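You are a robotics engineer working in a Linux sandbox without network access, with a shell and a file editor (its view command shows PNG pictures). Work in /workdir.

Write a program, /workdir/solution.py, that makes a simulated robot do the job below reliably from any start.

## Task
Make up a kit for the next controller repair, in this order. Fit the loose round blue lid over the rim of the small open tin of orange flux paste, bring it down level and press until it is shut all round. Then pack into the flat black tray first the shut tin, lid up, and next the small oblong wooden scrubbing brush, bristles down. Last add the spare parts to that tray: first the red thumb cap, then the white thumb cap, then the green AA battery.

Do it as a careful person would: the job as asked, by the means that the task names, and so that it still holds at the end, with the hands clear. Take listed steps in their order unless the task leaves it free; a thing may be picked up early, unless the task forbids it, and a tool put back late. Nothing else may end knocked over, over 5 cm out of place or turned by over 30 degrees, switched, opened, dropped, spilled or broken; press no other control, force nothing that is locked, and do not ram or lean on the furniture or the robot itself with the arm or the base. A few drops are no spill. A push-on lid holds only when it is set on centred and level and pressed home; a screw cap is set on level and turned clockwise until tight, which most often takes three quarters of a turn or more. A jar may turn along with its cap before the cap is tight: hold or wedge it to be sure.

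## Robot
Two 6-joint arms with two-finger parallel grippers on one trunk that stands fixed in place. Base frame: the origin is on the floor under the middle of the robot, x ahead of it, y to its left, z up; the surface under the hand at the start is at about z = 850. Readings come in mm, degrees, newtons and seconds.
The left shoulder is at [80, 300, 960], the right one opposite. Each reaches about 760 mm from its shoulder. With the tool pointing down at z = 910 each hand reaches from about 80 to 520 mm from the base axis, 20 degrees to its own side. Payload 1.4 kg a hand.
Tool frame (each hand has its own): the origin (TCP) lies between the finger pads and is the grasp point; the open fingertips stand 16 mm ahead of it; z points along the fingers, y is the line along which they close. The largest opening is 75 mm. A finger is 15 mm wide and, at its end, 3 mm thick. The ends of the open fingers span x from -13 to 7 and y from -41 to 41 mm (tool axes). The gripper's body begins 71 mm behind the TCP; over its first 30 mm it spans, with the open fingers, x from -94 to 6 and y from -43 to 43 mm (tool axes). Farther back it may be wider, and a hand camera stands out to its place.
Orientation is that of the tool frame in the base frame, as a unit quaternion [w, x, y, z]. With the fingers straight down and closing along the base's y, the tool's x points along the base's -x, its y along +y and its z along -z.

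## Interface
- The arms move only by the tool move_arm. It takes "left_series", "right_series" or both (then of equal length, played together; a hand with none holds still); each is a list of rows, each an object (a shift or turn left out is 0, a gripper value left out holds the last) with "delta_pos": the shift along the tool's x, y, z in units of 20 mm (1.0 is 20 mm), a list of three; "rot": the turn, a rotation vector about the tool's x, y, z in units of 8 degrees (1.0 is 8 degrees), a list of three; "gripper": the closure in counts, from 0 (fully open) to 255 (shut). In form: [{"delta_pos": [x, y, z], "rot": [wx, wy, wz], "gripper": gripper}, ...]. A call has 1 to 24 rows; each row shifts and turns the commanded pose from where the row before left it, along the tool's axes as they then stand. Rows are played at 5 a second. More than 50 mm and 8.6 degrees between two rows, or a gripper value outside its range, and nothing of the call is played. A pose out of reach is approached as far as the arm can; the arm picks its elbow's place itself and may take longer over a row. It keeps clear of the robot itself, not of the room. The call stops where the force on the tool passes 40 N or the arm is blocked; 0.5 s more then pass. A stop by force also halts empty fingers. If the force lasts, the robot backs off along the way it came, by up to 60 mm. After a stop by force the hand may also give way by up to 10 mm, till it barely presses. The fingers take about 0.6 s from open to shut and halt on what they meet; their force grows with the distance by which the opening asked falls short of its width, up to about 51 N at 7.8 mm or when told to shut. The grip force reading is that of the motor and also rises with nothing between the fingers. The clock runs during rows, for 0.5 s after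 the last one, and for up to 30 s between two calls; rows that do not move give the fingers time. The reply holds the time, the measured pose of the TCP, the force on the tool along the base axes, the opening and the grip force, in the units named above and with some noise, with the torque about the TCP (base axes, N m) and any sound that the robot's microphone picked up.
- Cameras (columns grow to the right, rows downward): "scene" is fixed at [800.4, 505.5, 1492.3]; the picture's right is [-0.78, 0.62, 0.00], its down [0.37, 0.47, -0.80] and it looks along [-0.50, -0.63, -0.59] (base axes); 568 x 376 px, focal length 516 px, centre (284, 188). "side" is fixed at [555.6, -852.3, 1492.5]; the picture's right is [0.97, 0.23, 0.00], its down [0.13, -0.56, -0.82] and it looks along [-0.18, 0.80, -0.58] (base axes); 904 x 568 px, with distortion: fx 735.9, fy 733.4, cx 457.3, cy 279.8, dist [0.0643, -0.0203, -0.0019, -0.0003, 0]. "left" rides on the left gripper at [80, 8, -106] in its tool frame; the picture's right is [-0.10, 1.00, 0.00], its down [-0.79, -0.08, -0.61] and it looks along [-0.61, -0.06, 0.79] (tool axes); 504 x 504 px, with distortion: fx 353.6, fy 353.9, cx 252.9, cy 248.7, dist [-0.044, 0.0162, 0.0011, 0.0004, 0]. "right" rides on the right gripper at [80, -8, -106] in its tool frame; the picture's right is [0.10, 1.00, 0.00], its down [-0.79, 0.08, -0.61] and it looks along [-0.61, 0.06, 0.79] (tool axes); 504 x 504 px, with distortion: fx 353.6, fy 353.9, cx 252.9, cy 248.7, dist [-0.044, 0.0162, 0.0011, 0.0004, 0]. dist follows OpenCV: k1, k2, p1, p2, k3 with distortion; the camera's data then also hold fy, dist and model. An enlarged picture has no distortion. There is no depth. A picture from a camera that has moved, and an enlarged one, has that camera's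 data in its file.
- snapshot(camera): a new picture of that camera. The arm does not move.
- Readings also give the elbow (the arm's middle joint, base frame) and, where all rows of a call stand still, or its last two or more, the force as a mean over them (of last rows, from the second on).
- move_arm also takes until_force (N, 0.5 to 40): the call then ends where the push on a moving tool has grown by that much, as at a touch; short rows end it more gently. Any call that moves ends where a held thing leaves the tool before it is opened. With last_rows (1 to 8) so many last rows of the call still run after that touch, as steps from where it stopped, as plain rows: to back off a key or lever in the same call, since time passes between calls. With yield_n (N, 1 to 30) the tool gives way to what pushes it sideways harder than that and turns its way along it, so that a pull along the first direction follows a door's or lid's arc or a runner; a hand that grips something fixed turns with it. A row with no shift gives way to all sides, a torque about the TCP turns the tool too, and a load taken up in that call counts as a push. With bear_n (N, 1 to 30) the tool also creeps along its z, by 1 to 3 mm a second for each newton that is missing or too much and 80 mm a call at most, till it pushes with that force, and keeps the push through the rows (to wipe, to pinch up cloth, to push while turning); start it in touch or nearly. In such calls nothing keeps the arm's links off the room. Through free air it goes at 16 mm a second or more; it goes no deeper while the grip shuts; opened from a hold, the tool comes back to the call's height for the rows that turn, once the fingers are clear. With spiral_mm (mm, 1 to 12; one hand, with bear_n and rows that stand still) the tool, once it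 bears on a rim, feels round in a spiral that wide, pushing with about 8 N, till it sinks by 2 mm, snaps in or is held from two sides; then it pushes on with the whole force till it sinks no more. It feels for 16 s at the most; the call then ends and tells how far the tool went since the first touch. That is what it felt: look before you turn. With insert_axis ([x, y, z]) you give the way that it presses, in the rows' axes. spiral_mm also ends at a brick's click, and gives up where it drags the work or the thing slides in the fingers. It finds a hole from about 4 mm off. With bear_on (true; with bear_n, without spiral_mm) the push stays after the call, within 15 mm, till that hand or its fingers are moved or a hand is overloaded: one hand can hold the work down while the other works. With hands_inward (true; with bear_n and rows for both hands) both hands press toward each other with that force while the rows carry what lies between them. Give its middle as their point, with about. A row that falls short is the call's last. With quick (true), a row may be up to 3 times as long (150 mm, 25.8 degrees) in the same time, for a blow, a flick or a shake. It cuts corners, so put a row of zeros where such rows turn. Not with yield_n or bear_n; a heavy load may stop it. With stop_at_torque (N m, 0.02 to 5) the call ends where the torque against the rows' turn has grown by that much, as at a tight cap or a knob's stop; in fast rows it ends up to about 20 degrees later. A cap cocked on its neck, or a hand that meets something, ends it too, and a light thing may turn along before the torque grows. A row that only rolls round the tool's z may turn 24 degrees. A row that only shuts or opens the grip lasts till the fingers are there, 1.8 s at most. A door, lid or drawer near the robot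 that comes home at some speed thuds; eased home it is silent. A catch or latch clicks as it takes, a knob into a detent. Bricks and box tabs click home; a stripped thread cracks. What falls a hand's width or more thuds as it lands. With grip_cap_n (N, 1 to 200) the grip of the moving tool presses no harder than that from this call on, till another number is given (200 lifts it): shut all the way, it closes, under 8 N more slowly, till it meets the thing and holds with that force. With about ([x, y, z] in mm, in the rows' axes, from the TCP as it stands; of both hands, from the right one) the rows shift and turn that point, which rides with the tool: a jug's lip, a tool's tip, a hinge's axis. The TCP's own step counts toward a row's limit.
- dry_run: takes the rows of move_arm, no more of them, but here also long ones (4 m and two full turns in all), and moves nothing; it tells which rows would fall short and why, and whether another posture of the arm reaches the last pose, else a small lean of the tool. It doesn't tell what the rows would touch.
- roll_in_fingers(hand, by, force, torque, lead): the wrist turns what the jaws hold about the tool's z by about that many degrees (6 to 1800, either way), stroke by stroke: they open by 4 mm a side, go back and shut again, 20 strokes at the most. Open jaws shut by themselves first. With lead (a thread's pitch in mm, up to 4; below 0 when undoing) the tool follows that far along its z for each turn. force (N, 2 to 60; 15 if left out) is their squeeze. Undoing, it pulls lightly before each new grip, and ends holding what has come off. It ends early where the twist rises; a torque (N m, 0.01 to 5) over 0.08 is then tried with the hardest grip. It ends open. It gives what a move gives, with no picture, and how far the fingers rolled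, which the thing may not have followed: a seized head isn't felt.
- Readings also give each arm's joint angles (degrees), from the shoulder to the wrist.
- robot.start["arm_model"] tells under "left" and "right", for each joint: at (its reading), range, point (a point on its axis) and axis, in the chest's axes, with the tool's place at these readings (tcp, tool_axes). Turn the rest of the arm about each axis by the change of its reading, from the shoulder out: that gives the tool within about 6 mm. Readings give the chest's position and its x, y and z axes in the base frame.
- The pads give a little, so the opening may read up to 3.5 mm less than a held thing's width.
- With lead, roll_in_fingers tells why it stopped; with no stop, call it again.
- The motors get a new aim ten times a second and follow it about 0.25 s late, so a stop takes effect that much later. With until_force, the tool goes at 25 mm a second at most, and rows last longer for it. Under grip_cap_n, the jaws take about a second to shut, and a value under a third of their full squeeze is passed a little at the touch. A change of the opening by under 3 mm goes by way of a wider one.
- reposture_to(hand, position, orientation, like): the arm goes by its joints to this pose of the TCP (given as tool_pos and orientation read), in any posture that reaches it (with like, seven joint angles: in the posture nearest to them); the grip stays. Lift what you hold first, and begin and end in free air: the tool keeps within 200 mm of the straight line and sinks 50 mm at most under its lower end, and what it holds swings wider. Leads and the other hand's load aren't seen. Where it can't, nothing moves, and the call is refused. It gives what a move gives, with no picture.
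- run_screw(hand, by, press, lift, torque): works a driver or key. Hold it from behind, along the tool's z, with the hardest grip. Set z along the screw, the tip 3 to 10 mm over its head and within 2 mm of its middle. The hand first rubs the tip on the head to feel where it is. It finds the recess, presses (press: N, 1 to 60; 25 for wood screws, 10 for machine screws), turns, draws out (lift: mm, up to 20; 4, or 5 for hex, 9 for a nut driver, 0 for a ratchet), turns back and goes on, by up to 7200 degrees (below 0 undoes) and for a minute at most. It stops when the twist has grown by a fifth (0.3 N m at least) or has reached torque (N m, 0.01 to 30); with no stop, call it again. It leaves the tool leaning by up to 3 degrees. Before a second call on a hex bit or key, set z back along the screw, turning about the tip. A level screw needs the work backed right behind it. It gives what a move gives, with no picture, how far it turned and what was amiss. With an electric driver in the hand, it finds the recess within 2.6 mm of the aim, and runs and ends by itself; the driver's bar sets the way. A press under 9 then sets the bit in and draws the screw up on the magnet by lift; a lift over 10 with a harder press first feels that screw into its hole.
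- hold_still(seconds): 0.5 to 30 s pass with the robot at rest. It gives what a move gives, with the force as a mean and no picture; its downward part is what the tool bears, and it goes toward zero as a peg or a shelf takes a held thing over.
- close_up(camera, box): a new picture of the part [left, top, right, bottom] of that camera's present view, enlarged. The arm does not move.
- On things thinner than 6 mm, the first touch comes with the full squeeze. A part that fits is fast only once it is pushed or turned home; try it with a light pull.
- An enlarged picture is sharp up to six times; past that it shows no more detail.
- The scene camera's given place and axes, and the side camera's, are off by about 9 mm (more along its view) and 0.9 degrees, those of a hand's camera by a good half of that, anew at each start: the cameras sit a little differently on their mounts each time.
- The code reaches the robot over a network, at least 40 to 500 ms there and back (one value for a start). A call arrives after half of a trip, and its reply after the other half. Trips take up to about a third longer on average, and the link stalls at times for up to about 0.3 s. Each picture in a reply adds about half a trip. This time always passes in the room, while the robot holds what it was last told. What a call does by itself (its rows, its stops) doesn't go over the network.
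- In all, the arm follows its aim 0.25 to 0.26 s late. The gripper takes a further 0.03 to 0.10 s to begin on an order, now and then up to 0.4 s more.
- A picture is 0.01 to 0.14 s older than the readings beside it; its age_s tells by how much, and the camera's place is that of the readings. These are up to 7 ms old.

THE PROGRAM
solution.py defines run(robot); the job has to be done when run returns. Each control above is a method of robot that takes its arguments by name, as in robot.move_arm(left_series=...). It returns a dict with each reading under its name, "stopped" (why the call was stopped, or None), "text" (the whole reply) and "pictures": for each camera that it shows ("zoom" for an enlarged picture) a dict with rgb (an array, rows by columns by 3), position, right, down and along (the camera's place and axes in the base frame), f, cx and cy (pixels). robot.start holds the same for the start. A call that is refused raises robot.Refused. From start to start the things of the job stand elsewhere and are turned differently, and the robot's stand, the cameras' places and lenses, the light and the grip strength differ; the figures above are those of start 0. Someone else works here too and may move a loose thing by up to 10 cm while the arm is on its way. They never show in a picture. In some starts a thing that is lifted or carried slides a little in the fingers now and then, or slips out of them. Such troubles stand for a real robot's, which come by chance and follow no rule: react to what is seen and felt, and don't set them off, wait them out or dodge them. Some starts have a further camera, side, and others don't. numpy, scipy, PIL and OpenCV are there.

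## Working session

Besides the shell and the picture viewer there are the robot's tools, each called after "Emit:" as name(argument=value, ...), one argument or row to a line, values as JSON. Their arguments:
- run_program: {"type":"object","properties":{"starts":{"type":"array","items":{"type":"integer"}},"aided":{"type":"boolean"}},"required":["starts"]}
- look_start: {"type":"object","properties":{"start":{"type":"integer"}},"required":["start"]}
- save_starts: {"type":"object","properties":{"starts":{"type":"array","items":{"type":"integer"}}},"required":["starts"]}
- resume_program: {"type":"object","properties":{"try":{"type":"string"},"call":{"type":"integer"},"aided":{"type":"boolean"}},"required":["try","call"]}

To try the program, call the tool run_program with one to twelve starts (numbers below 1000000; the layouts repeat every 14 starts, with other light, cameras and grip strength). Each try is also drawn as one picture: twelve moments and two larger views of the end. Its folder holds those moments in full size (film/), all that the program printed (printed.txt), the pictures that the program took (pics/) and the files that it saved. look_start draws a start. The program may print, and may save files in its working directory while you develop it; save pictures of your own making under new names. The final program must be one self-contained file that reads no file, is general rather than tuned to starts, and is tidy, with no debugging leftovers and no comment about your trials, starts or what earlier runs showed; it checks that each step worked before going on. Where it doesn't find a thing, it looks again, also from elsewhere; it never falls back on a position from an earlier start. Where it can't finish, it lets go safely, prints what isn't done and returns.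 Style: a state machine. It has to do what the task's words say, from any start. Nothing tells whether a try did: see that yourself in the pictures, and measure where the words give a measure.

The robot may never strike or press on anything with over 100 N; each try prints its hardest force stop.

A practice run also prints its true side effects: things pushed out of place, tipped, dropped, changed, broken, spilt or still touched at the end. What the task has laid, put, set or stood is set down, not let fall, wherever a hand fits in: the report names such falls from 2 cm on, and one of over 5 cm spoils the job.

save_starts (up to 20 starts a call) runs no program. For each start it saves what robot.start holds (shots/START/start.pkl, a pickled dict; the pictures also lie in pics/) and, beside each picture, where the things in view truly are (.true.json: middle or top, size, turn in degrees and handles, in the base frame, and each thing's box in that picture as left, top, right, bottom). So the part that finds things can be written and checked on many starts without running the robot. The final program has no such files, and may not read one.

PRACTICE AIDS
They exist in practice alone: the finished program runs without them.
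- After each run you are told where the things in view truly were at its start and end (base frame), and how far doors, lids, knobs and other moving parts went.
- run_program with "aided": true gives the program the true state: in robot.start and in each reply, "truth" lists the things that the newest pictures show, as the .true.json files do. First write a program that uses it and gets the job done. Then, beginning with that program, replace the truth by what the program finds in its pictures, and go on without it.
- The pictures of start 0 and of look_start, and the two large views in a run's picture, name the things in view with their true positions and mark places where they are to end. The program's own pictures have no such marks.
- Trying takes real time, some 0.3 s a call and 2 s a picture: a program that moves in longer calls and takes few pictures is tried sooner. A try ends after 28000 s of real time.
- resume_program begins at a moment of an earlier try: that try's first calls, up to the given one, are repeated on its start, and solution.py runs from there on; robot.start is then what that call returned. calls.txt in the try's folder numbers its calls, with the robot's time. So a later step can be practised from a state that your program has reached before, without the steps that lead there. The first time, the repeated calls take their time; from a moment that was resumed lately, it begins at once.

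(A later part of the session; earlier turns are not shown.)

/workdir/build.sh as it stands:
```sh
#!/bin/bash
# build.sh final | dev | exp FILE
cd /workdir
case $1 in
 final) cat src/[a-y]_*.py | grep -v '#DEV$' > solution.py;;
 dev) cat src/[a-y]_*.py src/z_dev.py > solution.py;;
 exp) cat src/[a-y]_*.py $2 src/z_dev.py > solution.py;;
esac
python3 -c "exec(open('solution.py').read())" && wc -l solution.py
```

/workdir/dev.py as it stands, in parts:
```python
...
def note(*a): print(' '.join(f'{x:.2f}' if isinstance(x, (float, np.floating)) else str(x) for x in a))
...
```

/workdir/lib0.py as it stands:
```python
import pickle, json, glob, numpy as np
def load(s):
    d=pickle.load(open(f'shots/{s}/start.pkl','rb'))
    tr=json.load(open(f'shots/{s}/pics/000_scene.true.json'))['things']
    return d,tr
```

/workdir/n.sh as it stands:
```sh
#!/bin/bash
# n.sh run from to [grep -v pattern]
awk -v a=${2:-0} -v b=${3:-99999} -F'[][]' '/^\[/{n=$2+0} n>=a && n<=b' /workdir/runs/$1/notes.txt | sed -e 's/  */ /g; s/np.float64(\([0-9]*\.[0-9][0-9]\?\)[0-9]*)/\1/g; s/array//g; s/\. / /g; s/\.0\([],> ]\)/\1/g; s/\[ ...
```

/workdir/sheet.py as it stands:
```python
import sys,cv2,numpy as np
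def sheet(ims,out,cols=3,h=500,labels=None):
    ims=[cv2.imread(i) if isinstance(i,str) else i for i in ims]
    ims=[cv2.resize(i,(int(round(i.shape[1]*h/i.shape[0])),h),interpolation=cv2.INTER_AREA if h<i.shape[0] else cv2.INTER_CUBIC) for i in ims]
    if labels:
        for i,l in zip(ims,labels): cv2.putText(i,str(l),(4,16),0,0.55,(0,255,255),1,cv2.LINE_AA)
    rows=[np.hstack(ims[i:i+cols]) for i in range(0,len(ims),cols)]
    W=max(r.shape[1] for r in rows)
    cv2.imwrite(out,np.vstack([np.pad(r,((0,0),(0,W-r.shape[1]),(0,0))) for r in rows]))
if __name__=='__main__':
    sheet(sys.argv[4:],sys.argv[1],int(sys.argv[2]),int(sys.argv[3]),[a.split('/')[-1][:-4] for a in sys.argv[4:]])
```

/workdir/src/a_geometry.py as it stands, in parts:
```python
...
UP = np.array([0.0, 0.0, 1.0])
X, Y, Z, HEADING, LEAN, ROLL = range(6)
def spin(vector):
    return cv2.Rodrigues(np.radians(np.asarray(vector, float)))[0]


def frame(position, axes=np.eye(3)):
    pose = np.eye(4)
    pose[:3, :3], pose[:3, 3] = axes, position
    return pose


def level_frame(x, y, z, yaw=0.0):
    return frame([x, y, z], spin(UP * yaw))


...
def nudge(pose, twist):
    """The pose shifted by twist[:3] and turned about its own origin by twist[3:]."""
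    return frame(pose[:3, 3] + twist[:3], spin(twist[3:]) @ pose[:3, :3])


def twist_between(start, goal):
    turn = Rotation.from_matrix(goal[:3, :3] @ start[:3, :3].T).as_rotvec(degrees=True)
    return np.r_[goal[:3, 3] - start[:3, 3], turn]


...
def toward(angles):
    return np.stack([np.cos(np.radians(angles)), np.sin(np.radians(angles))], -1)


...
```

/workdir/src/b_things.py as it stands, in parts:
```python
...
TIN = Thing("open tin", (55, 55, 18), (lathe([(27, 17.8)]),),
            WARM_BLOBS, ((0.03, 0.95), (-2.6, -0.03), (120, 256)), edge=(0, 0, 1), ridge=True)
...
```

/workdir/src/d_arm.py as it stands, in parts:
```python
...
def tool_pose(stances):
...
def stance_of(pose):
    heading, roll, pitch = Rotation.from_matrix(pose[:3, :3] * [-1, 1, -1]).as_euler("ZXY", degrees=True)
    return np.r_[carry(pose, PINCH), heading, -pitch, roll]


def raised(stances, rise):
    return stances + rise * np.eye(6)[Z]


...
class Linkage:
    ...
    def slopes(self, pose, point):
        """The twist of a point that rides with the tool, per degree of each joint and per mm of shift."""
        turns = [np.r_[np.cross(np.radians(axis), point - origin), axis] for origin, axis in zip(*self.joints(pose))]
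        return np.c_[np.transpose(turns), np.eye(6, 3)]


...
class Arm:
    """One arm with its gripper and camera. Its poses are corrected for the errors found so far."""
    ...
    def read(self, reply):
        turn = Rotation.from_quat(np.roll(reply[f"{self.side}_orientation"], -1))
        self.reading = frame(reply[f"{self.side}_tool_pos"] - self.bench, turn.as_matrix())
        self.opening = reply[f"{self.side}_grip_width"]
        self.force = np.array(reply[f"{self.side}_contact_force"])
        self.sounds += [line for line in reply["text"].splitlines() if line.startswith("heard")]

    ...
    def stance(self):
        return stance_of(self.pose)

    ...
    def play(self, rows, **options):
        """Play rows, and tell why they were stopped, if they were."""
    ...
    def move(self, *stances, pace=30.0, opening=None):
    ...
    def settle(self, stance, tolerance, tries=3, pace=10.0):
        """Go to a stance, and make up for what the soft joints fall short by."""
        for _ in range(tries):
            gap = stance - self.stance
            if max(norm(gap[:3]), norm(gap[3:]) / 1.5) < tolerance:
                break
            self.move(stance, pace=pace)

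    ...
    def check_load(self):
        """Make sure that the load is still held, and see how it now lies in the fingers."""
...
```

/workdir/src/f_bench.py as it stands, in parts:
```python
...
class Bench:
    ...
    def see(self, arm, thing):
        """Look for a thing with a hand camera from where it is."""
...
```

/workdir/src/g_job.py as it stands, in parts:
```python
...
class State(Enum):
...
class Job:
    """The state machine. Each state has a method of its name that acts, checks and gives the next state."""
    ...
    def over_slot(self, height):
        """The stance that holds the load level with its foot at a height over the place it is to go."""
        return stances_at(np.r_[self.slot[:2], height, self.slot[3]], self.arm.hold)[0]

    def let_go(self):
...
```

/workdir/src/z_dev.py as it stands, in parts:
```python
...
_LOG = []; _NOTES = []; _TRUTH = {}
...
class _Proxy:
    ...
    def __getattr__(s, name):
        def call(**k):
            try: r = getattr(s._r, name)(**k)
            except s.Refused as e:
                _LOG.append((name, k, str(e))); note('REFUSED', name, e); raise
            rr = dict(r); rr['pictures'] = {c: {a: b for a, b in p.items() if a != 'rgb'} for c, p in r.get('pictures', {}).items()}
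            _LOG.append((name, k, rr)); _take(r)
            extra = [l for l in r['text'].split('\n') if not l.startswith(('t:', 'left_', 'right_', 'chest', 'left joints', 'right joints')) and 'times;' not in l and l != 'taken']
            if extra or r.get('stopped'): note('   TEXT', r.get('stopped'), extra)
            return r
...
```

```bash
cd /workdir; ls runs; ls runs/007_start0; python3 - <<'E'
import re
s=open('src/z_dev.py').read()
s=s.replace("and l != 'taken']","and l != 'taken' and 'stops so far' not in l]")
open('src/z_dev.py','w').write(s)
E
W=220 ./n.sh 007_start0 0 75 'stops so far|calib'
```

```text
002_start0
003_start13
003_start3
003_start7
004_start11
004_start7
006_start0
006_start3
007_start0
007_start3
007_start8
calls.txt
film
film.png
log.pkl
notes.txt
pics
printed.txt
solution.py
[0] == SURVEY blue lid
[1] move left [296.6 484.8 100 38 10 0] off [0.2 0.8 0.4 -0.2 0.1 -0] F [4.3 2.9 1.1] w 75.00
[2] move right [296.6 -484.6 100 -38 10 0] off [0.2 0.2 -0.7 0 -0.3 0.1] F [-0.7 -1.1 -0.5] w 75.20
[4] overview {'blue lid': ([423.7 -159.2 0  -0]) 'open tin': ([453.9 -296.5 0  0]) 'tape roll': ([423.9 -89  0  -0]) 'brush': ([564  -338.7 0  5.4]) 'red thumb cap': ([451.2 153.6 0  0]) 'white thumb cap': ([369.7 136.1 
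[5] move right [431.1 -296.7 85 0.5 15 0] off [-1.7 0.5 1.2 -0.2 0.3 -0] F [-5.7 0.1 -2.9] w 75.20
[6] mount [-8.6 3.4 1.9 0.2 -0.2 0] 0.91
[7] seen open tin [450.2 -294.9 0 0.2] <tin@7 [450 -295 859] yaw -56 tilt 0 z [850 868]>
[7] == FIND_LID blue lid
[8] move right [392.5 -171.3 85 21.2 15 0] off [1 1.9 -2.1 0.3 -0.1 -0.1] F [-0.1 0 0] w 75.20
[9] mount [-8.5 3.3 2 0.1 -0.2 -0] 0.97
[10] seen blue lid [419.7 -159.5 0 0.1] <lid@10 [420 -160 854] yaw -90 tilt 0 z [850 858]>
[10] == APPROACH blue lid
[10] plan 0.50 right [0 0 8.6 45 25 0]
[11] move right [419.7 -159.5 33.1 45.1 25 0] off [0.8 -0.9 -0.3 0.5 -0.3 -0.4] F [1.5 1.7 2.1] w 75.20
[12] mount [-8.6 3.5 1.9 0.2 -0.2 0] 0.91
[13] seen blue lid [420.9 -161.6 0 -2.7] <lid@13 [420 -160 854] yaw -90 tilt 0 z [850 858]>
[13] == GRASP blue lid
[14] move right [420.9 -161.6 20.1 45.1 25 0] off [-0.1 -0.4 -1.5 0.2 -0 -0.4] F [-0.5 1 2.1] w 75.20
[15] move right [420.9 -161.6 11.6 45.1 25 0] off [-1.7 -0.4 -1.8 0.3 -0 0.2] F [-2.4 -0.5 2.3] w 75.20
[16] move right [420.9 -161.6 8.6 45.1 25 0] off [-0.4 1.1 -1.3 -0 0 0.1] F [0 -0.5 0.7] w 75.20
[17] move right [420.9 -161.6 8.6 45.1 25 0] off [0.9 0.1 -0.7 0.1 0.2 -0] F [0 0.6 -2] w 75.20
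[18] grip 0 35 -> 59.30 [422.2 -162.3 8.1 45.2 25.1 -0.1] F [-2 0 1.3]
[19] load (([0.7 -1.7 -1  -0.1 0.2 0.1]) 0 ([421.3 -163.3 0.4 -0  0.3 -2.9])) <lid@19 [421 -162 854] yaw -90 tilt 0 z [850 859]>
[20] move right [420.9 -161.6 49.6 45.1 25 0] off [-0.9 0.2 -3.8 0.1 -0.5 0.3] F [-0.5 -1.5 -2.8] w 59.30
[21] load (([0  0.1 0  0.1 -0  -0]) 0 ([418.7 -162.3 38.1 -0.2 0.9 -2.7])) <lid@21 [419 -162 892] yaw -90 tilt 1 z [887 896]>
[21] == ALIGN_LID blue lid
[22] move right [470.5 -292.5 52.5 2.9 25.3 -0.1] off [-0.4 1.1 3.4 0.3 0.4 -0] F [-6.8 -0.2 -2.3] w 59.30
[23] load (([-0.2 0.1 0.2 0  -0.2 -0]) 0 ([468.7 -291.7 48.1 0.4 -0.5 -44.6])) <lid@23 [469 -288 903] yaw -131 tilt 1 z [898 907]>
[25] seen open tin [450.4 -297.8 0 -0.7] <tin@25 [450 -295 859] yaw -56 tilt 0 z [850 868]>
[25] == SEAT_LID blue lid
[26] move right [451.6 -297.7 40.7 2.9 25.1 -0.1] off [-0.2 -0.6 -2.2 -0.1 0 -0.2] F [3.6 0.7 1.1] w 59.30
[27] move right [451.6 -297.7 40.7 2.9 25.1 -0.1] off [-1 0.1 -2.3 -0.1 -0.4 -0.1] F [-0.6 0.1 -1.3] w 59.30
[28] move right [451.6 -297.7 40.7 2.9 25.1 -0.1] off [0.4 0.3 0.7 -0.1 0 -0.2] F [-4 -0.4 -2.3] w 59.30
[29] load (([0  -0  0.1 -0.1 -0.2 0.1]) 0 ([450.5 -297.5 33.5 0.2 -0.1 -45])) <lid@29 [451 -295 888] yaw -131 tilt 0 z [884 892]>
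[30] seen open tin [450.3 -297.4 0 -0.8] <tin@30 [450 -295 859] yaw -56 tilt 0 z [850 868]>
[31] move right [451.6 -297.3 31.8 2.9 24.9 -0.2] off [1.6 0.3 3.2 0.1 0.4 -0] F [-0.2 -0.4 2] w 59.30
[32] move right [451.6 -297.3 31.8 2.9 24.9 -0.2] off [0.6 -0.3 0.1 -0.1 0.3 0] F [0.1 0.8 2.2] w 59.30
[32] gap 6 <lid@32 [452 -295 879] yaw -131 tilt 0 z [875 883]> <tin@32 [450 -295 859] yaw -56 tilt 0 z [850 868]>
[33] move right [451.6 -297.3 28.8 2.9 24.9 -0.2] off [-0.1 -0.1 -1.6 0.1 -0.1 -0] F [-5.4 0.3 0.4] w 59.30
[34] move right [451.6 -297.3 28.8 2.9 24.9 -0.2] off [-0.6 0.8 -1.2 -0.2 -0.1 0] F [-2.3 0.8 -1.8] w 59.30
[35] move right [451.6 -297.3 28.8 2.9 24.9 -0.2] off [1 -0.4 0.8 0 0.1 0.1] F [-4.1 0.5 -3] w 59.30
[35] gap 3 <lid@35 [452 -295 876] yaw -131 tilt 0 z [872 881]> <tin@35 [450 -295 859] yaw -56 tilt 0 z [850 868]>
[36] move right [451.6 -297.3 27 2.9 24.9 -0.2] off [1.5 0.3 1.2 0.1 0.3 0.1] F [1.9 -0.5 1] w 59.30
[37] move right [451.6 -297.3 27 2.9 24.9 -0.2] off [-1.4 0.6 -1.8 -0.2 -0.2 0] F [2.8 0 1.1] w 59.30
[37] gap 1.20 <lid@37 [449 -295 872] yaw -131 tilt 0 z [868 877]> <tin@37 [450 -295 859] yaw -56 tilt 0 z [850 868]>
[38] move right [451.6 -297.3 25.1 2.9 24.9 -0.2] off [1.5 -0.2 0.4 -0.1 0.4 0.1] F [2.1 0.5 1.8] w 59.30
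[38] gap -0.70 <lid@38 [452 -295 873] yaw -131 tilt 0 z [868 877]> <tin@38 [450 -295 859] yaw -56 tilt 0 z [850 868]>
[39] move right [451.6 -297.3 23.3 2.9 24.9 -0.2] off [0.5 0.7 1 0 0 0.1] F [2.1 0.2 3.4] w 59.30
[39] gap -2.50 <lid@39 [452 -295 872] yaw -131 tilt 0 z [868 876]> <tin@39 [450 -295 859] yaw -56 tilt 0 z [850 868]>
[40] load (([0  -0  -0.2 0.2 0.3 -0.1]) 0 ([450.7 -296.8 16.7 -0.1 0.2 -45])) <lid@40 [452 -295 872] yaw -131 tilt 0 z [868 876]>
[41] TEXT None ['the right tool went since the first touch: [0.4 0.9 -1.6]']
[41] press 22 {'spiral_mm': 4} [453 -296.4 21.9 3.1 35.5 -0.4] F [0.5 0.2 10.9] <lid@41 [455 -294 871] yaw -131 tilt 1 z [866 876]> <tin@41 [451 -295 859] yaw -56 tilt 0 z [850 868]>
[42] load (([-2.8 0.5 3.5 -0  12.5 -0.1]) 0.41 ([456.9 -296.1 13  -1.2 1.9 -44.7])) <lid@42 [455 -294 871] yaw -131 tilt 1 z [866 876]>
[43] grip 75.00 30 -> 75.00 [437.4 -296.3 8.1 3.5 31.7 -0.3] F [0.3 0.1 -0.1]
[44] move right [437.4 -296.3 53.1 3.5 31.7 -0.3] off [-1 0.2 0.9 0.1 -0.3 -0.1] F [-0.1 -1 -2.8] w 75.00
[45] move right [437.4 -296.3 53.1 3.5 31.7 -0.3] off [-0.9 0.5 0.2 0.1 -0.1 0.2] F [0.2 -0.7 0.4] w 75.00
[45] == CHECK_LID blue lid
[46] move right [434.1 -296.4 85 0.5 15 0] off [0.3 -0.3 3.3 0.2 0.5 0.3] F [-5.9 -0.9 -1.5] w 75.00
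[48] seen shut tin [451.5 -296.1 1.5 -0] ASKEW <lid@48 [455 -294 870] yaw -131 tilt 9 z [859 881]>
[48] sounds [] <lid@48 [455 -294 870] yaw -131 tilt 9 z [859 881]> <tin@48 [451 -295 859] yaw -56 tilt 0 z [850 868]>
[48] == FIND_LID blue lid
[49] move right [428.7 -296.3 85 0.6 15 0] off [1.9 -0 0.1 -0.3 -0.1 -0.2] F [7.1 -1.1 1] w 75.00
[51] seen blue lid [460.6 -293.4 6.9 -0] ASKEW <lid@51 [455 -294 870] yaw -131 tilt 9 z [859 881]>
[51] == APPROACH blue lid
[51] plan -0.55 right [0 0 7.9 0 15 0]
[52] move right [460.6 -293.4 39.3 -0 15 0] off [-2 -0.6 1.9 -0.5 0.2 -0.3] F [2.8 -0.4 2.1] w 75.00
[54] seen blue lid [458.1 -293.8 9.5 0] ASKEW <lid@54 [455 -294 870] yaw -131 tilt 9 z [859 881]>
[54] == GRASP blue lid
[55] move right [458.1 -293.8 28.9 -0 15 0] off [-2.8 -1 -3 -0.1 -0.6 -0.4] F [2.7 0.1 1.8] w 75.00
[56] move right [458.1 -293.8 28.9 -0 15 0] off [-1.3 0 -1.2 -0.1 -0.5 -0.2] F [-6.5 0.3 -1.9] w 75.00
[57] move right [458.1 -293.8 20.4 -0 15 0] off [-2.2 -0 -4.1 0.1 -0.6 -0.1] F [-1.1 -2 2.3] w 75.00
[58] move right [458.1 -293.8 17.4 -0 15 0] off [-0.5 -1.3 -0.8 -0.3 -0.1 -0] F [5.4 1.2 1.2] w 75.00
[59] move right [458.1 -293.8 17.4 -0 15 0] off [0.2 0.7 -0.8 0 0.1 0.2] F [-4 -0.5 -0.8] w 75.00
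[60] grip 0 35 -> 59.80 [459.3 -293 17.2 0.1 15.2 0.2] F [2.6 -0.3 -1]
[61] load (([2.4 0.6 -7.2 0.8 2.4 -0.2]) 0 ([453.9 -293.2 15.8 -0.3 9.1 -0])) <lid@61 [456 -292 871] yaw -131 tilt 9 z [860 882]>
[62] move right [458.1 -293.8 48.9 -0 15 0] off [-1.9 1.4 -6.4 -0.1 -0.8 0.1] F [-0.4 -0.6 -3] w 59.80
[63] load (([-0  0  0.2 -0.2 -0.2 0]) 0 ([451  -292.5 41  -0.2 10  -0.2])) <lid@63 [452 -291 896] yaw -131 tilt 10 z [884 908]>
[63] == ALIGN_LID blue lid
[64] move right [467.3 -297.2 47.3 0.2 24.2 0.4] off [0.2 1.6 0.9 0 0.2 -0.1] F [7 0.1 0.9] w 59.80
[65] load (([0  -0  -0.2 0.2 0.2 -0.1]) 0 ([461.7 -295.9 45.8 -0.2 0.1 -0])) <lid@65 [462 -293 901] yaw -131 tilt 0 z [896 905]>
[67] seen open tin [450.2 -297 0 0.1] <tin@67 [450 -292 859] yaw -56 tilt 0 z [850 868]>
[67] == SEAT_LID blue lid
[68] move right [455.3 -296.8 35.2 0.2 24.3 0.6] off [0.5 -0.2 0.5 -0.3 -0 -0.3] F [4.7 1 0.4] w 59.80
[69] load (([-0.1 0  0.2 -0.2 -0.2 0.1]) 0 ([450.3 -297.3 32.9 -0  -0.1 -0.3])) <lid@69 [451 -293 888] yaw -131 tilt 0 z [884 892]>
[70] seen open tin [450.3 -297 0 -0.1] <tin@70 [450 -292 859] yaw -56 tilt 0 z [850 868]>
[71] move right [455.2 -296.8 26.3 0.2 24.2 0.4] off [1 1.1 3.8 0.1 0.5 0.2] F [0.8 0.5 1.8] w 59.80
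[72] move right [455.2 -296.8 26.3 0.2 24.2 0.4] off [-0.6 -0.5 -1.4 0 -0.1 0.2] F [-4.4 0.4 1.5] w 59.80
[72] gap 6 <lid@72 [451 -292 878] yaw -131 tilt 0 z [874 882]> <tin@72 [450 -292 859] yaw -56 tilt 0 z [850 868]>
[73] move right [455.2 -296.8 23.3 0.2 24.2 0.4] off [0 0.4 -0.4 0.1 -0.1 0.2] F [-0.2 0.1 2.2] w 59.80
[74] move right [455.2 -296.8 23.3 0.2 24.2 0.4] off [0.1 -0 -1.4 -0.2 0.1 -0] F [0.5 -0.4 0.4] w 59.80
[75] move right [455.2 -296.8 23.3 0.2 24.2 0.4] off [-0.5 -0.7 -0.8 0.2 -0.1 -0.1] F [-2.4 0.1 -0.8] w 59.80
[75] gap 3 <lid@75 [450 -293 875] yaw -131 tilt 0 z [871 880]> <tin@75 [450 -292 859] yaw -56 tilt 0 z [850 868]>
```

View /workdir/start0/pics/000_side.png

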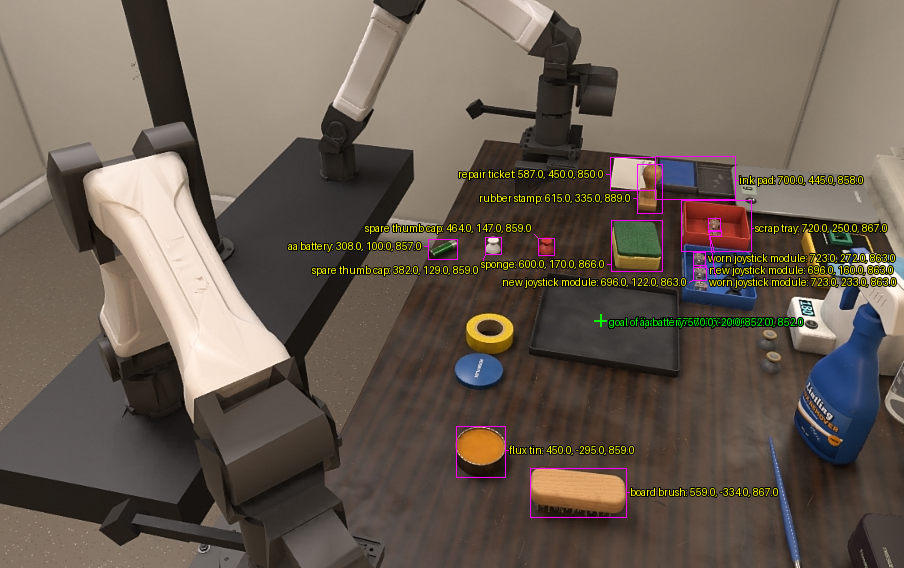

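```bash
cd /workdir; for s in 0 3 8; do echo == $s; W=250 ./n.sh 007_start$s 0 999 'stops so far|calib' | grep -E -A3 'gap -2.5' | grep -v '^--' | grep -v ' load ' ; W=250 ./n.sh 007_start$s 0 999 'stops so far|calib' | grep -B2 -A1 heard | grep -v sounds| head -8; done; cat runs/007_start0/printed.txt | cut -c1-600
```

```text
== 0
[39] gap -2.50 <lid@39 [452 -295 872] yaw -131 tilt 0 z [868 876]> <tin@39 [450 -295 859] yaw -56 tilt 0 z [850 868]>
[41] TEXT None ['the right tool went since the first touch: [0.4 0.9 -1.6]']
[41] press 22 {'spiral_mm': 4} [453 -296.4 21.9 3.1 35.5 -0.4] F [0.5 0.2 10.9] <lid@41 [455 -294 871] yaw -131 tilt 1 z [866 876]> <tin@41 [451 -295 859] yaw -56 tilt 0 z [850 868]>
[79] gap -2.50 <lid@79 [451 -293 872] yaw -131 tilt 0 z [868 876]> <tin@79 [450 -292 859] yaw -56 tilt 0 z [850 868]>
[81] press 22 {'spiral_mm': 4} [454.8 -295.2 15.5 -1.4 36.9 0.5] F [0.5 -0.4 9.9] <lid@81 [453 -292 871] yaw -134 tilt 3 z [865 877]> <tin@81 [451 -291 859] yaw -56 tilt 0 z [850 868]>
[121] gap -2.50 <lid@121 [452 -291 873] yaw -133 tilt 0 z [868 877]> <tin@121 [450 -292 859] yaw -57 tilt 0 z [850 868]>
[123] press 22 {'spiral_mm': 4} [455.8 -295.3 14.2 0.4 36 -4.9] F [-0.9 -0.5 12.9] <lid@123 [457 -292 871] yaw -134 tilt 3 z [865 877]> <tin@123 [451 -293 859] yaw -57 tilt 0 z [850 868]>
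[161] gap -2.50 <lid@161 [451 -292 872] yaw -135 tilt 0 z [868 876]> <tin@161 [451 -292 859] yaw -57 tilt 0 z [850 868]>
[163] press 22 {'spiral_mm': 4} [467.7 -296.3 13.7 0.8 30.2 3.7] F [-2.2 0.1 11.3] <lid@163 [466 -291 868] yaw -134 tilt 2 z [862 873]> <tin@163 [466 -291 859] yaw -54 tilt 0 z [850 868]>
[168] move right [441.2 -296.6 85 0.5 15 0] off [-1 -0.9 3.4 -0.4 0.3 0.2] F [-5.2 -1.3 -3.2] w 75.10
[170] seen shut tin [463.2 -294.9 0 -0] <lid@170 [466 -291 867] yaw -134 tilt 0 z [863 871]>
[171] move right [537.7 -45.1 85 28.1 30 0] off [0.2 -0 1.6 -0.2 -0.1 -0.3] F [-0.3 -0.9 -0.3] w 75.10
== 3
[38] gap -2.50 <lid@38 [514 -177 872] yaw -98 tilt 0 z [868 876]> <tin@38 [512 -178 859] yaw 131 tilt 0 z [850 868]>
[40] TEXT None ['the right tool went since the first touch: [0.4 1 -1.5]']
[40] press 22 {'spiral_mm': 4} [517.7 -180.2 22 11.5 23.4 0.8] F [6.7 2.8 10.2] <lid@40 [517 -175 871] yaw -97 tilt 3 z [865 877]> <tin@40 [512 -178 859] yaw 131 tilt 0 z [850 868]>
[84] gap -2.50 <lid@84 [511 -175 872] yaw -99 tilt 0 z [868 876]> <tin@84 [511 -175 859] yaw 132 tilt 0 z [850 868]>
[86] TEXT stopped in row 6 (right hand): it sank and bears again or is held from two sides; the commanded pose is now the measured one ['the right tool went since the first touch: [16.1 5.9 -4.2]' 'heard: snap' 'stopped in row 6 (right hand): it sank
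[86] press 22 {'spiral_mm': 4} [541.7 -171.6 13.1 15 33.1 2.9] F [0.1 -0.3 0.3] <lid@86 [528 -169 867] yaw -99 tilt 0 z [863 871]> <tin@86 [528 -169 859] yaw 133 tilt 0 z [850 868]>
[84] gap -2.50 <lid@84 [511 -175 872] yaw -99 tilt 0 z [868 876]> <tin@84 [511 -175 859] yaw 132 tilt 0 z [850 868]>
[85] load (([0.1 -0  -0.2 -0.2 0.3 0.1]) 0.04 ([515.1 -181.9 15.8 0.2 -0.1 -0.2])) <lid@85 [511 -175 872] yaw -99 tilt 0 z [868 876]>
[86] TEXT stopped in row 6 (right hand): it sank and bears again or is held from two sides; the commanded pose is now the measured one ['the right tool went since the first touch: [16.1 5.9 -4.2]' 'heard: snap' 'stopped in row 6 (right hand): it sank
[86] press 22 {'spiral_mm': 4} [541.7 -171.6 13.1 15 33.1 2.9] F [0.1 -0.3 0.3] <lid@86 [528 -169 867] yaw -99 tilt 0 z [863 871]> <tin@86 [528 -169 859] yaw 133 tilt 0 z [850 868]>
--
[91] move right [510.2 -179.7 85 15 15 0] off [-0.2 -0.5 5.7 0 0.6 -0.2] F [-11.3 -2.1 -4.5] w 74.50
[93] seen shut tin [531.7 -176.4 0 0.1] <lid@93 [528 -169 867] yaw -99 tilt 0 z [863 871]>
[94] move right [535.4 -28.3 85 29.7 30 0] off [-0.5 0.4 -0.4 0.1 -0.2 -0] F [-6.9 -3.2 -1.7] w 74.50
== 8
[38] gap -2.50 <lid@38 [515 -329 872] yaw -133 tilt 0 z [868 876]> <tin@38 [514 -327 859] yaw 174 tilt 0 z [850 868]>
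[40] TEXT None ['the right tool went since the first touch: [-0.3 0 -2.8]']
[40] press 22 {'spiral_mm': 4} [517.2 -324.3 19.9 -2.8 38.5 -1.1] F [0.3 0.2 9.2] <lid@40 [521 -329 871] yaw -133 tilt 3 z [865 877]> <tin@40 [516 -327 859] yaw 174 tilt 0 z [850 868]>
CARRY: the tray is not to be seen
CARRY: the tray is not to be seen
The kit is made up.
calls 316 pics 123 cpu 18
```

```bash
cd /workdir; cat e3.py; cat > e6.py <<'E'
from dev import *
class R:
    def __init__(s,st): s.start=st
def series(run,side):
    st,L=pickle.load(open(f'/workdir/runs/{run}/log.pkl','rb'))
    arm=Arm(R(st),side); cmd=arm.reading.copy(); out=[]; ok=True
    for i,(n,k,r) in enumerate(L):
        if not isinstance(r,dict) or f'{side}_tool_pos' not in r: continue
        rows=k.get(f'{side}_series',[]); old=cmd.copy(); oldr=arm.reading.copy()
        for row in rows:
            cmd=cmd@frame(np.array(row.get('delta_pos',[0,0,0]))*20,spin(np.array(row.get('rot',[0,0,0]))*8.))
        arm.read(r)
        if rows and 'bear_n' in k: ok=False
        if rows and r['stopped']: cmd=arm.reading.copy(); ok=True; continue
        if not ok: continue
        J=arm.linkage.slopes(arm.reading,arm.reading[:3,3])[:,:6]
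        lag=np.linalg.solve(J,twist_between(arm.reading,cmd))
        W=np.r_[r[f'{side}_contact_force'],r[f'{side}_wrist_torque']]
        tau=np.degrees(J[:3]).T@W[:3]/1000+J[3:].T@W[3:]
        out.append((i+1,r['t'],lag,tau,np.linalg.solve(J,twist_between(old,cmd)),np.linalg.solve(J,twist_between(oldr,arm.reading)),len(rows)))
    return out
if __name__=='__main__':
    np.set_printoptions(precision=2,sign=' ',floatmode='fixed')
    for o in series(sys.argv[1],sys.argv[2])[int(sys.argv[3]):int(sys.argv[4])]: print(o[0],o[1],o[6],'lag',o[2],'tau',o[3],'dq',o[5])
E
python3 e6.py 007_start0 right 0 32
```

```text
from dev import *
from k0 import Kin,quat
ims=[]
for row,(run,h) in enumerate((('006_start0','right'),('006_start3','right'),('006_start0','left'))):
    st,L=pickle.load(open(f'runs/{run}/log.pkl','rb')); K=Kin(st,h)
    def ik(p,R,q):
        for i in range(8):
            p0,R0,J,_,_=K.fk(q,True); e=np.r_[p-p0,Rotation.from_matrix(R@R0.T).as_rotvec()]; q=q+np.degrees(np.linalg.solve(J,e))
        return q
    p=np.array(st[h+'_tool_pos']); R=quat(st[h+'_orientation']); qp=np.delete(st[h+'_joint angles'],2); D=[]
    for n,k,r in L:
        if h+'_series' in k:
            for w in k[h+'_series']:
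                p=p+R@np.array(w.get('delta_pos',[0,0,0]))*20; R=R@spin(np.array(w.get('rot',[0,0,0]))*8)
            q=np.delete(r[h+'_joint angles'],2); qc=ik(p,R,q); D.append(np.r_[q-qp,qc-q,r[h+'_contact_force'][2]]); qp=q
    D=np.array(D); D=D[D[:,12]<4.5]
    for j in range(6):
        ims.append(scatter(np.arcsinh(D[:,j]/.2),D[:,6+j],(-7,7),(-1.6,1.6),f'{run} {h} J{j+1}'))
sheet(ims,'v/b.png',6,280)
1 2.5 0 lag [-0.06  0.06 -0.10  0.11  0.09  0.06] tau [ 0.08  0.11 -0.05 -0.14  0.06  0.02] dq [ 0.06 -0.06  0.10 -0.11 -0.09 -0.06]
2 5.0 9 lag [ 0.10 -0.76  0.60 -0.45 -0.26  0.26] tau [-0.27  0.16  0.11 -0.02 -0.16 -0.17] dq [  4.39 -21.24   6.94   5.39  -3.30  42.13]
5 11.0 8 lag [ 0.09  0.92 -0.84 -0.21  0.06 -0.45] tau [-0.03  1.11  2.34  1.48 -0.01  0.09] dq [ 29.94  24.61 -28.38  -1.58   0.27  -8.56]
8 13.7 4 lag [-0.14  0.35 -0.58  0.34  0.05 -0.01] tau [ 0.02  0.01  0.03  0.03  0.01 -0.01] dq [20.95  3.09 -3.46  0.32  0.31  0.17]
11 16.5 6 lag [-0.18  0.58  0.41 -0.44  0.23 -0.05] tau [ 0.34 -0.78 -1.14 -0.47  0.18  0.08] dq [ -3.22   3.83   9.11 -18.13  12.72 -24.69]
14 18.9 3 lag [-0.25  0.70  0.16 -0.19  0.45 -0.33] tau [ 0.36 -0.66 -0.47  0.00  0.15  0.11] dq [-0.28  1.02  2.25 -3.41  0.86 -2.66]
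15 19.8 1 lag [-0.18  0.78  0.07 -0.41  0.19  0.17] tau [ 0.14 -0.54  0.25  0.52  0.07  0.08] dq [-0.20  0.76  1.16 -1.64  0.61  0.00]
16 20.6 1 lag [-0.16  0.67 -0.41 -0.37  0.03 -0.04] tau [-0.10 -0.20 -0.11  0.04 -0.05 -0.09] dq [ 0.21  0.45  0.05 -0.69 -0.24  0.45]
17 21.5 1 lag [-0.17 -0.01 -0.53  0.24 -0.12 -0.20] tau [ 0.26  0.70  0.50  0.06  0.09 -0.02] dq [-0.23 -0.03 -0.04 -0.12  0.14 -0.34]
18 23.5 2 lag [-0.07 -0.10 -0.32 -0.01 -0.04 -0.07] tau [ 0.27 -0.34  0.24  0.34  0.15  0.06] dq [-0.10  0.09 -0.21  0.25 -0.08 -0.13]
20 25.2 4 lag [ 0.04 -0.93 -0.22 -0.02 -0.12  0.21] tau [-0.42  1.00  1.05  0.31 -0.20 -0.08] dq [ 0.24 -2.14 -6.38  9.18 -0.03  0.21]
22 28.0 9 lag [-0.30  0.62 -0.42 -0.07 -0.08  0.35] tau [ 0.06  1.10  2.65  1.67  0.05 -0.03] dq [-16.04   8.00 -12.47   2.80 -11.25  23.35]
26 30.1 3 lag [-0.17 -0.33 -0.12  0.04  0.29 -0.06] tau [ 0.17 -0.52 -1.37 -0.82  0.06  0.09] dq [-1.02 -2.22  6.81 -3.97  0.15 -1.34]
27 31.0 1 lag [-0.18 -0.59 -0.65  0.09  0.40 -0.11] tau [ 0.02  0.47  0.54  0.18  0.01  0.03] dq [ 0.07  0.15 -0.26  0.47  0.07  0.08]
28 31.9 1 lag [-0.31 -0.62 -0.44 -0.07  0.64 -0.23] tau [-0.11  0.99  1.86  1.00 -0.07 -0.04] dq [ 0.08 -0.22 -0.34  0.19 -0.13  0.05]
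31 33.9 4 lag [-0.00  0.53  0.46 -0.60 -0.00 -0.11] tau [-0.15 -0.65 -0.46 -0.00 -0.04 -0.01] dq [ 0.06  0.54  0.84 -1.62  0.06 -0.28]
32 35.0 2 lag [-0.15  0.63  0.27 -0.26  0.01  0.21] tau [ 0.33 -0.73 -0.61 -0.08  0.14  0.02] dq [-0.10  0.13  0.55 -0.54 -0.02  0.14]
33 36.0 2 lag [ 0.05  0.48  0.29 -0.37  0.03  0.03] tau [ 0.09  0.23  1.63  1.24  0.07  0.10] dq [ 0.04  0.49  0.39 -0.54  0.02 -0.19]
34 36.9 1 lag [-0.08 -0.30 -0.59  0.11  0.12 -0.02] tau [ 0.37  0.80  1.25  0.63  0.16 -0.00] dq [ 0.14 -0.13  0.09  0.02 -0.13  0.46]
35 37.8 1 lag [-0.07 -0.34 -0.39  0.09  0.24 -0.10] tau [ 0.17  1.34  2.18  1.11  0.03  0.06] dq [-0.25  0.01 -0.45  0.23  0.28 -0.42]
36 38.7 1 lag [ 0.06  0.15  0.42 -0.32 -0.14  0.41] tau [-0.20 -0.44 -0.86 -0.45 -0.08 -0.03] dq [ 0.11  0.11  0.24 -0.48 -0.01 -0.01]
37 39.5 1 lag [-0.04  0.10  0.06  0.16 -0.02  0.11] tau [-0.00 -0.59 -1.22 -0.71  0.01 -0.02] dq [ 0.11  0.01  0.57 -0.10 -0.26  0.41]
38 40.4 1 lag [-0.08  0.60 -0.45  0.08  0.13 -0.13] tau [ 0.10 -0.72 -1.13 -0.51  0.01  0.08] dq [-0.20  0.11 -0.02 -0.68  0.25 -0.26]
39 41.3 1 lag [ 0.00  0.60  0.58 -0.03 -0.21 -0.20] tau [ 0.09 -1.29 -1.58 -0.59  0.06 -0.01] dq [ 0.16  0.18 -0.04  0.22 -0.06  0.02]
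44 61.6 4 lag [-0.15 -0.85 -0.52 -0.38  0.17  0.01] tau [-0.33  0.91  0.87  0.19 -0.14 -0.07] dq [ 0.10 -3.35 -7.44 11.04 -0.15 -0.06]
45 62.6 1 lag [-0.20 -0.20  0.02 -0.60  0.19  0.27] tau [-0.17 -0.19 -0.23 -0.12 -0.06 -0.10] dq [-0.13 -0.01  0.24 -0.35  0.38  0.09]
46 64.1 4 lag [ 0.15  0.41 -0.79  0.04 -0.35  0.64] tau [-0.25  0.58  1.95  1.46 -0.09 -0.07] dq [ -0.03  14.49 -28.63  30.18  -0.84   2.62]
49 65.6 1 lag [ 0.07 -0.99  0.63 -0.73 -0.13  0.25] tau [-0.37 -0.45 -2.16 -1.76 -0.13 -0.12] dq [ 0.32 -0.12  0.83 -0.03 -0.71  0.57]
52 67.6 3 lag [ 0.08  0.72 -0.21 -0.47 -0.07  0.12] tau [-0.14 -0.85 -1.30 -0.63 -0.03 -0.05] dq [ 0.33  7.86 -1.08 -7.15 -0.42  1.08]
55 69.5 3 lag [-0.04  0.56 -0.02 -0.59  0.23  0.09] tau [-0.01 -0.79 -1.23 -0.61 -0.01  0.03] dq [-0.09  0.96  2.14 -2.29  0.06 -0.43]
56 70.4 1 lag [-0.12 -0.22 -0.22 -0.82  0.41 -0.05] tau [ 0.21  1.12  2.46  1.57  0.06 -0.02] dq [ 0.04  0.12 -0.59  0.36  0.22  0.07]
57 71.2 1 lag [-0.14  0.35  0.02 -0.64  0.45  0.07] tau [-0.80 -0.73 -0.20  0.27 -0.34 -0.07] dq [-0.05  0.68  1.69 -2.26  0.15 -0.26]
```

```bash
cd /workdir; cat > x2.py <<'E'
def run(robot):
    arm=Arm(robot,'right')
    base=np.array([450,-290,70,0,20,0.])
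    def raw(*ds):
        rows=[{"delta_pos":(tool_pose(base)[:3,:3].T@np.array(d,float)/20).tolist()} for d in ds]
        arm.play(rows)
    def wait(ts):
        for t in ts:
            r=robot.hold_still(seconds=t); arm.read(r); note('   wait',t,arm.stance-base,r['right_joint angles'])
    arm.FRICTION_LAG=np.zeros(6)
    arm.move(base); wait((0.5,0.5,1,2,4,8))
    for d in ([0,0,-1],[0,0,1],[1,0,0],[-1,0,0],[0,1,0],[0,-1,0]):
        for i in range(8):
            raw(d); note('step',d,arm.stance-base)
        wait((1,2,4))
    for d in ([0,0,-10],[0,0,10],[10,0,0],[-10,0,0]):
        raw(d); note('big',d,arm.stance-base); wait((0.5,1,2,4))
    for d in ([0,0,-1],[0,0,1],[1,0,0],[-1,0,0]):
        raw(*[d]*10); note('slow',d,arm.stance-base); wait((0.5,1,2,4))
E
./build.sh exp x2.py
```

```text
1262 solution.py
```

Emit:
run_program(
  starts=[0],
  aided=true,
)

```text
start 0: the program ran to its end; ended at 214 s after 113 calls; force stops 0; side effects: none; picture: runs/008_start0/film.png
truly, at the start (base frame, mm): flux tin middle [450.0, -295.0, 859.0], turned -56.0 degrees; board tray top [570.0, -20.0, 852.0], turned -90.0 degrees; board brush middle [559.0, -334.0, 867.0], turned 6.0 degrees; spare thumb cap middle [464.0, 147.0, 859.0], turned -167.0 degrees; spare thumb cap middle [382.0, 129.0, 859.0], turned -121.0 degrees; aa battery middle [308.0, 100.0, 857.0], turned -125.0 degrees; rubber stamp middle [615.0, 335.0, 889.0], turned -90.0 degrees; repair ticket middle [587.0, 450.0, 850.0], turned -90.0 degrees; sponge middle [600.0, 170.0, 866.0]; ink pad middle [700.0, 445.0, 858.0], turned -90.0 degrees; scrap tray middle [720.0, 250.0, 867.0], turned -90.0 degrees; worn joystick module middle [723.0, 272.0, 863.0], turned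 -90.0 degrees; new joystick module middle [696.0, 160.0, 863.0], turned -90.0 degrees; worn joystick module middle [723.0, 233.0, 863.0], turned -50.0 degrees; new joystick module middle [696.0, 122.0, 863.0], turned -90.0 degrees; tweezers leg middle [646.0, -670.0, 853.0], turned to -0.0 degrees (shut 0.0, open 4.0)
truly, at the end (base frame, mm): flux tin middle [450.0, -295.0, 859.0], turned -56.0 degrees; board tray top [570.0, -20.0, 852.0], turned -90.0 degrees; board brush middle [559.0, -334.0, 867.0], turned 6.0 degrees; spare thumb cap middle [464.0, 147.0, 859.0], turned -167.0 degrees; spare thumb cap middle [382.0, 129.0, 859.0], turned -121.0 degrees; aa battery middle [308.0, 100.0, 857.0], turned -125.0 degrees; flux tin lid middle [420.0, -160.0, 854.0], turned -90.0 degrees; insulating tape middle [420.0, -90.0, 859.0], turned -90.0 degrees; rubber stamp middle [615.0, 335.0, 889.0], turned -90.0 degrees; repair ticket middle [587.0, 450.0, 850.0], turned -90.0 degrees; sponge middle [600.0, 170.0, 866.0]; board tray middle [570.0, -20.0, 856.0], turned -90.0 degrees; ink pad middle [700.0, 445.0, 858.0], turned -90.0 degrees; scrap tray middle [720.0, 250.0, 867.0], turned -90.0 degrees; worn joystick module middle [723.0, 272.0, 863.0], turned -90.0 degrees; new joystick module middle [696.0, 160.0, 863.0], turned -90.0 degrees
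truly, parts that move: tweezers leg turns from 0 (shut) to 4 (open) degrees: -0 at the start, -0 to -0 on the way, -0 at the end
calls 113 pics 0 cpu 0
```

```bash
cd /workdir; ./n.sh 008_start0 0 999 | sed -e 's/^\[[0-9]*\] //' | awk '{ if ($1=="wait") {printf "  | w%s %s %s %s", $2,$3,$4,$5} else if ($1=="step") {printf "\n%s%s%s%s: %s %s %s", $1,$2,$3,$4,$5,$6,$7} else {printf "\n%s", $0} }' | cut -c1-200
```

```text
move right [450 -290 70 0 20 0.] off [-4 0.7 1.4 0.5 0 0.3] F [-6.1 -1.4 -1.8] w 75.20  | w0.50 [-3.9 1 0.9  | w0.50 [-3.9 1.1 1  | w1 [-3.8 1.1 1  | w2 [-3.6 1.1 1.1  | w4 [-3.3 1.1 1.4  | w8 [-2.9 1
step[00-1]: [-2.4 0.7 1.3
step[00-1]: [-1.7 1.1 1.6
step[00-1]: [-0.8 1.1 1.4
step[00-1]: [-0.4 0.7 1.5
step[00-1]: [-0.1 0.8 0.8
step[00-1]: [0.2 0.6 -0.9
step[00-1]: [0.3 0.3 -1.3
step[00-1]: [0.5 0.2 -2.9  | w1 [0.5 0.2 -3  | w2 [0.4 0.2 -3.2  | w4 [0.1 0.5 -3.4
step[001]: [0.1 0.7 -3.3
step[001]: [-0.1 1 -3.4
step[001]: [-0.4 0.7 -3.3
step[001]: [-0.3 1 -3.3
step[001]: [-1 0.5 -3.4
step[001]: [-1.7 1 -3.4
step[001]: [-2 0.8 -2.6
step[001]: [-1.9 0.6 -2.1  | w1 [-1.9 0.4 -2.4  | w2 [-1.8 0.4 -2.2  | w4 [-1.5 0.4 -2
step[100]: [-0.6 0.6 0.2
step[100]: [-0.3 0.9 0.4
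step[100]: [1.3 0.9 1.5
step[100]: [2.7 0.7 1.7
step[100]: [3.3 0.8 1.2
step[100]: [3.4 0.4 1.2
step[100]: [5 0.9 1.6
step[100]: [5.9 0.9 0.6  | w1 [5.7 0.9 0.6  | w2 [5.8 0.9 0.7  | w4 [6.1 0.9 0.9
step[-100]: [6.2 0.8 1
step[-100]: [6.1 0.8 0.9
step[-100]: [6.1 1.1 1
step[-100]: [5.2 1 0.1
step[-100]: [4 0.5 -0.9
step[-100]: [1.8 0.8 -3.1
step[-100]: [1.4 1 -3
step[-100]: [0.1 0.8 -2.8  | w1 [0.1 0.8 -2.8  | w2 [-0 0.8 -2.8  | w4 [-0.2 0.7 -2.8
step[010]: [-0.2 1.1 -2.9
step[010]: [-0.3 2.1 -2.7
step[010]: [-0.4 3.2 -2.8
step[010]: [-0.4 3.8 -2.8
step[010]: [-0.7 5.1 -2.8
step[010]: [-0.7 6.2 -2.8
step[010]: [-0.6 7.6 -2.8
step[010]: [-0.6 7.6 -2.8  | w1 [-0.7 7.6 -2.8  | w2 [-0.7 7.6 -2.8  | w4 [-0.8 7.7 -2.7
step[0-10]: [-0.7 7.4 -2.9
step[0-10]: [-0.7 6.8 -2.5
step[0-10]: [-0.7 6.4 -2.5
step[0-10]: [-0.7 5.8 -2.7
step[0-10]: [-0.5 5.1 -2.5
step[0-10]: [-0.6 4 -2.6
step[0-10]: [-0.6 2.9 -2.5
step[0-10]: [-0.4 1.9 -2.5  | w1 [-0.4 1.9 -2.5  | w2 [-0.4 1.8 -2.5  | w4 [-0.4 1.7 -2.4
big [0 0 -10] [-1 1.5 -9.8 -0.1 -0.2 0.1]  | w0.50 [-1 1.5 -9.8  | w1 [-1.1 1.5 -9.8  | w2 [-1.2 1.4 -9.9  | w4 [-1.3 1.3 -9.9
big [0 0 10] [-3.4 1.6 -6.8 -0.1 -0.8 0]  | w0.50 [-2.8 1.5 -5.9  | w1 [-2.7 1.5 -5.7  | w2 [-2.6 1.5 -5.5  | w4 [-2.3 1.2 -5.3
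big [10 0 0] [9.3 1.3 1.6 -0.2 0.7 0]  | w0.50 [9.4 1.3 1.7  | w1 [9.4 1.3 1.7  | w2 [9.5 1.2 1.8  | w4 [9.7 1.2 1.8
big [-10 0 0] [0.1 0.9 -4.7 -0.1 -0.5 0]  | w0.50 [-0 1.1 -4.9  | w1 [-0 1.1 -4.9  | w2 [-0.1 1.1 -4.8  | w4 [-0.2 1 -4.8
slow [0 0 -1] [-0.2 1.2 -10.3 -0.1 -0.3 0]  | w0.50 [-0.3 1.2 -10.3  | w1 [-0.3 1.2 -10.4  | w2 [-0.4 1.2 -10.4  | w4 [-0.5 1.2 -10.5
slow [0 0 1] [-1.9 0.7 -6.9 -0.1 -0.8 0]  | w0.50 [-1.8 0.7 -6.8  | w1 [-1.7 0.7 -6.7  | w2 [-1.6 0.7 -6.5  | w4 [-1.4 0.7 -6
slow [1 0 0] [7.9 0.9 0.9 -0.1 0.5 0]  | w0.50 [7.9 0.9 1  | w1 [8 0.9 1  | w2 [8.1 0.9 1.2  | w4 [8.4 0.9 1.4
slow [-1 0 0] [-0.2 0.8 -3.9 -0.1 -0.7 0]  | w0.50 [-0.3 0.8 -3.9  | w1 [-0.3 0.8 -3.9  | w2 [-0.4 0.8 -3.9  | w4 [-0.6 0.8 -3.9
```

```bash
cd /workdir; cat > x3.py <<'E'
KP=np.array([80,80,80,10,10,10.])
def run(robot):
    job=Job(robot); bench=job.bench
    state=State.SURVEY
    while state is not State.SEAT_LID: state=getattr(job,state.name.lower())()
    arm=job.arm
    def lid_at(centre,u,d,tilt,edge):
        u=np.r_[toward(u),0]
        pose=nudge(level_frame(*centre,edge+28.6*np.sin(np.radians(tilt)),job.slot[3]),np.r_[d*u,tilt*np.cross(UP,u)])
        return stance_of(pose@inv(arm.load_pose))
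    def rel():
        l,t=_TRUTH['lid'],_TRUTH['tin']
        return f"rel {np.subtract(l['centre'],t['centre'])[:2]} tilt {l['tilt']} z {l['foot_top_z']} tin {t['centre'][:2]} Fz {arm.force[2]}"
    trials=[(0,0,0),(0,0,3),(0,2,-3),(90,0,0),(90,0,3),(90,2,-3),(180,0,0),(180,0,3),(180,2,-3),(0,0,0)]
    for n,(ang,along,side) in enumerate(trials):
        arm.settle(job.over_slot(18+15),1.5,2); arm.check_load()
        if not bench.see(arm,TIN): note('R lost tin'); break
        u=arm.stance[HEADING]+ang
        c=bench.poses[TIN][:2,3]+along*toward(u)+side*toward(u+90)
        note('R trial',ang,along,side,'lean',arm.stance[LEAN])
        arm.settle(lid_at(c,u,4.5,11,22),1.5,2,pace=5); note('R   above',rel())
        arm.move(lid_at(c,u,4.5,11,13),pace=2); note('R   down ',rel())
        arm.move(lid_at(c,u,-4,11,13),pace=2); note('R   drag ',rel())
        arm.move(*[lid_at(c,u,-4-2*k/6,11-12*k/6,13-k/6) for k in range(1,7)],pace=3); note('R   level',rel())
        arm.check_load(); note('R   seen ',twist_between(np.eye(4),arm.pose@arm.load_pose)[2:5])
        if arm.sounds: note('R',arm.sounds); break
        if n<len(trials)-1: arm.move(raised(arm.stance,18),pace=4)
    J=arm.linkage.slopes(arm.reading,(arm.reading@arm.load_pose)[:3,3])[:,:6]
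    dq=np.degrees(np.degrees(J[:3]).T@(-UP)/1000/KP)
    note('R dq per N',dq*10)
    cmd=arm.reading.copy(); done=[]
    def ramp(sign,n):
        nonlocal cmd
        rows=[]
        for i in range(n):
            new=nudge(cmd,arm.linkage.slopes(cmd,cmd[:3,3])[:,:6]@dq*sign)
            s=twist_between(np.eye(4),inv(cmd)@new); cmd=new
            rows.append({"delta_pos":(s[:3]/20).tolist(),"rot":(s[3:]/8).tolist()})
        return arm.play(rows+[{}]*3)
    tot=0
    for k in range(8):
        st=ramp(1,3); tot+=3
        note('R press',tot,arm.stance,arm.force,rel(),arm.sounds,_LOG[-1][2][arm.side+'_joint angles'])
        if st: tot=0; break
    if tot: ramp(-3,tot//3)
    note('R unloaded',arm.stance,arm.force,rel())
    job.let_go(); note('R',arm.stance,rel(),arm.sounds)
E
./build.sh exp x3.py
```

```text
1290 solution.py
```

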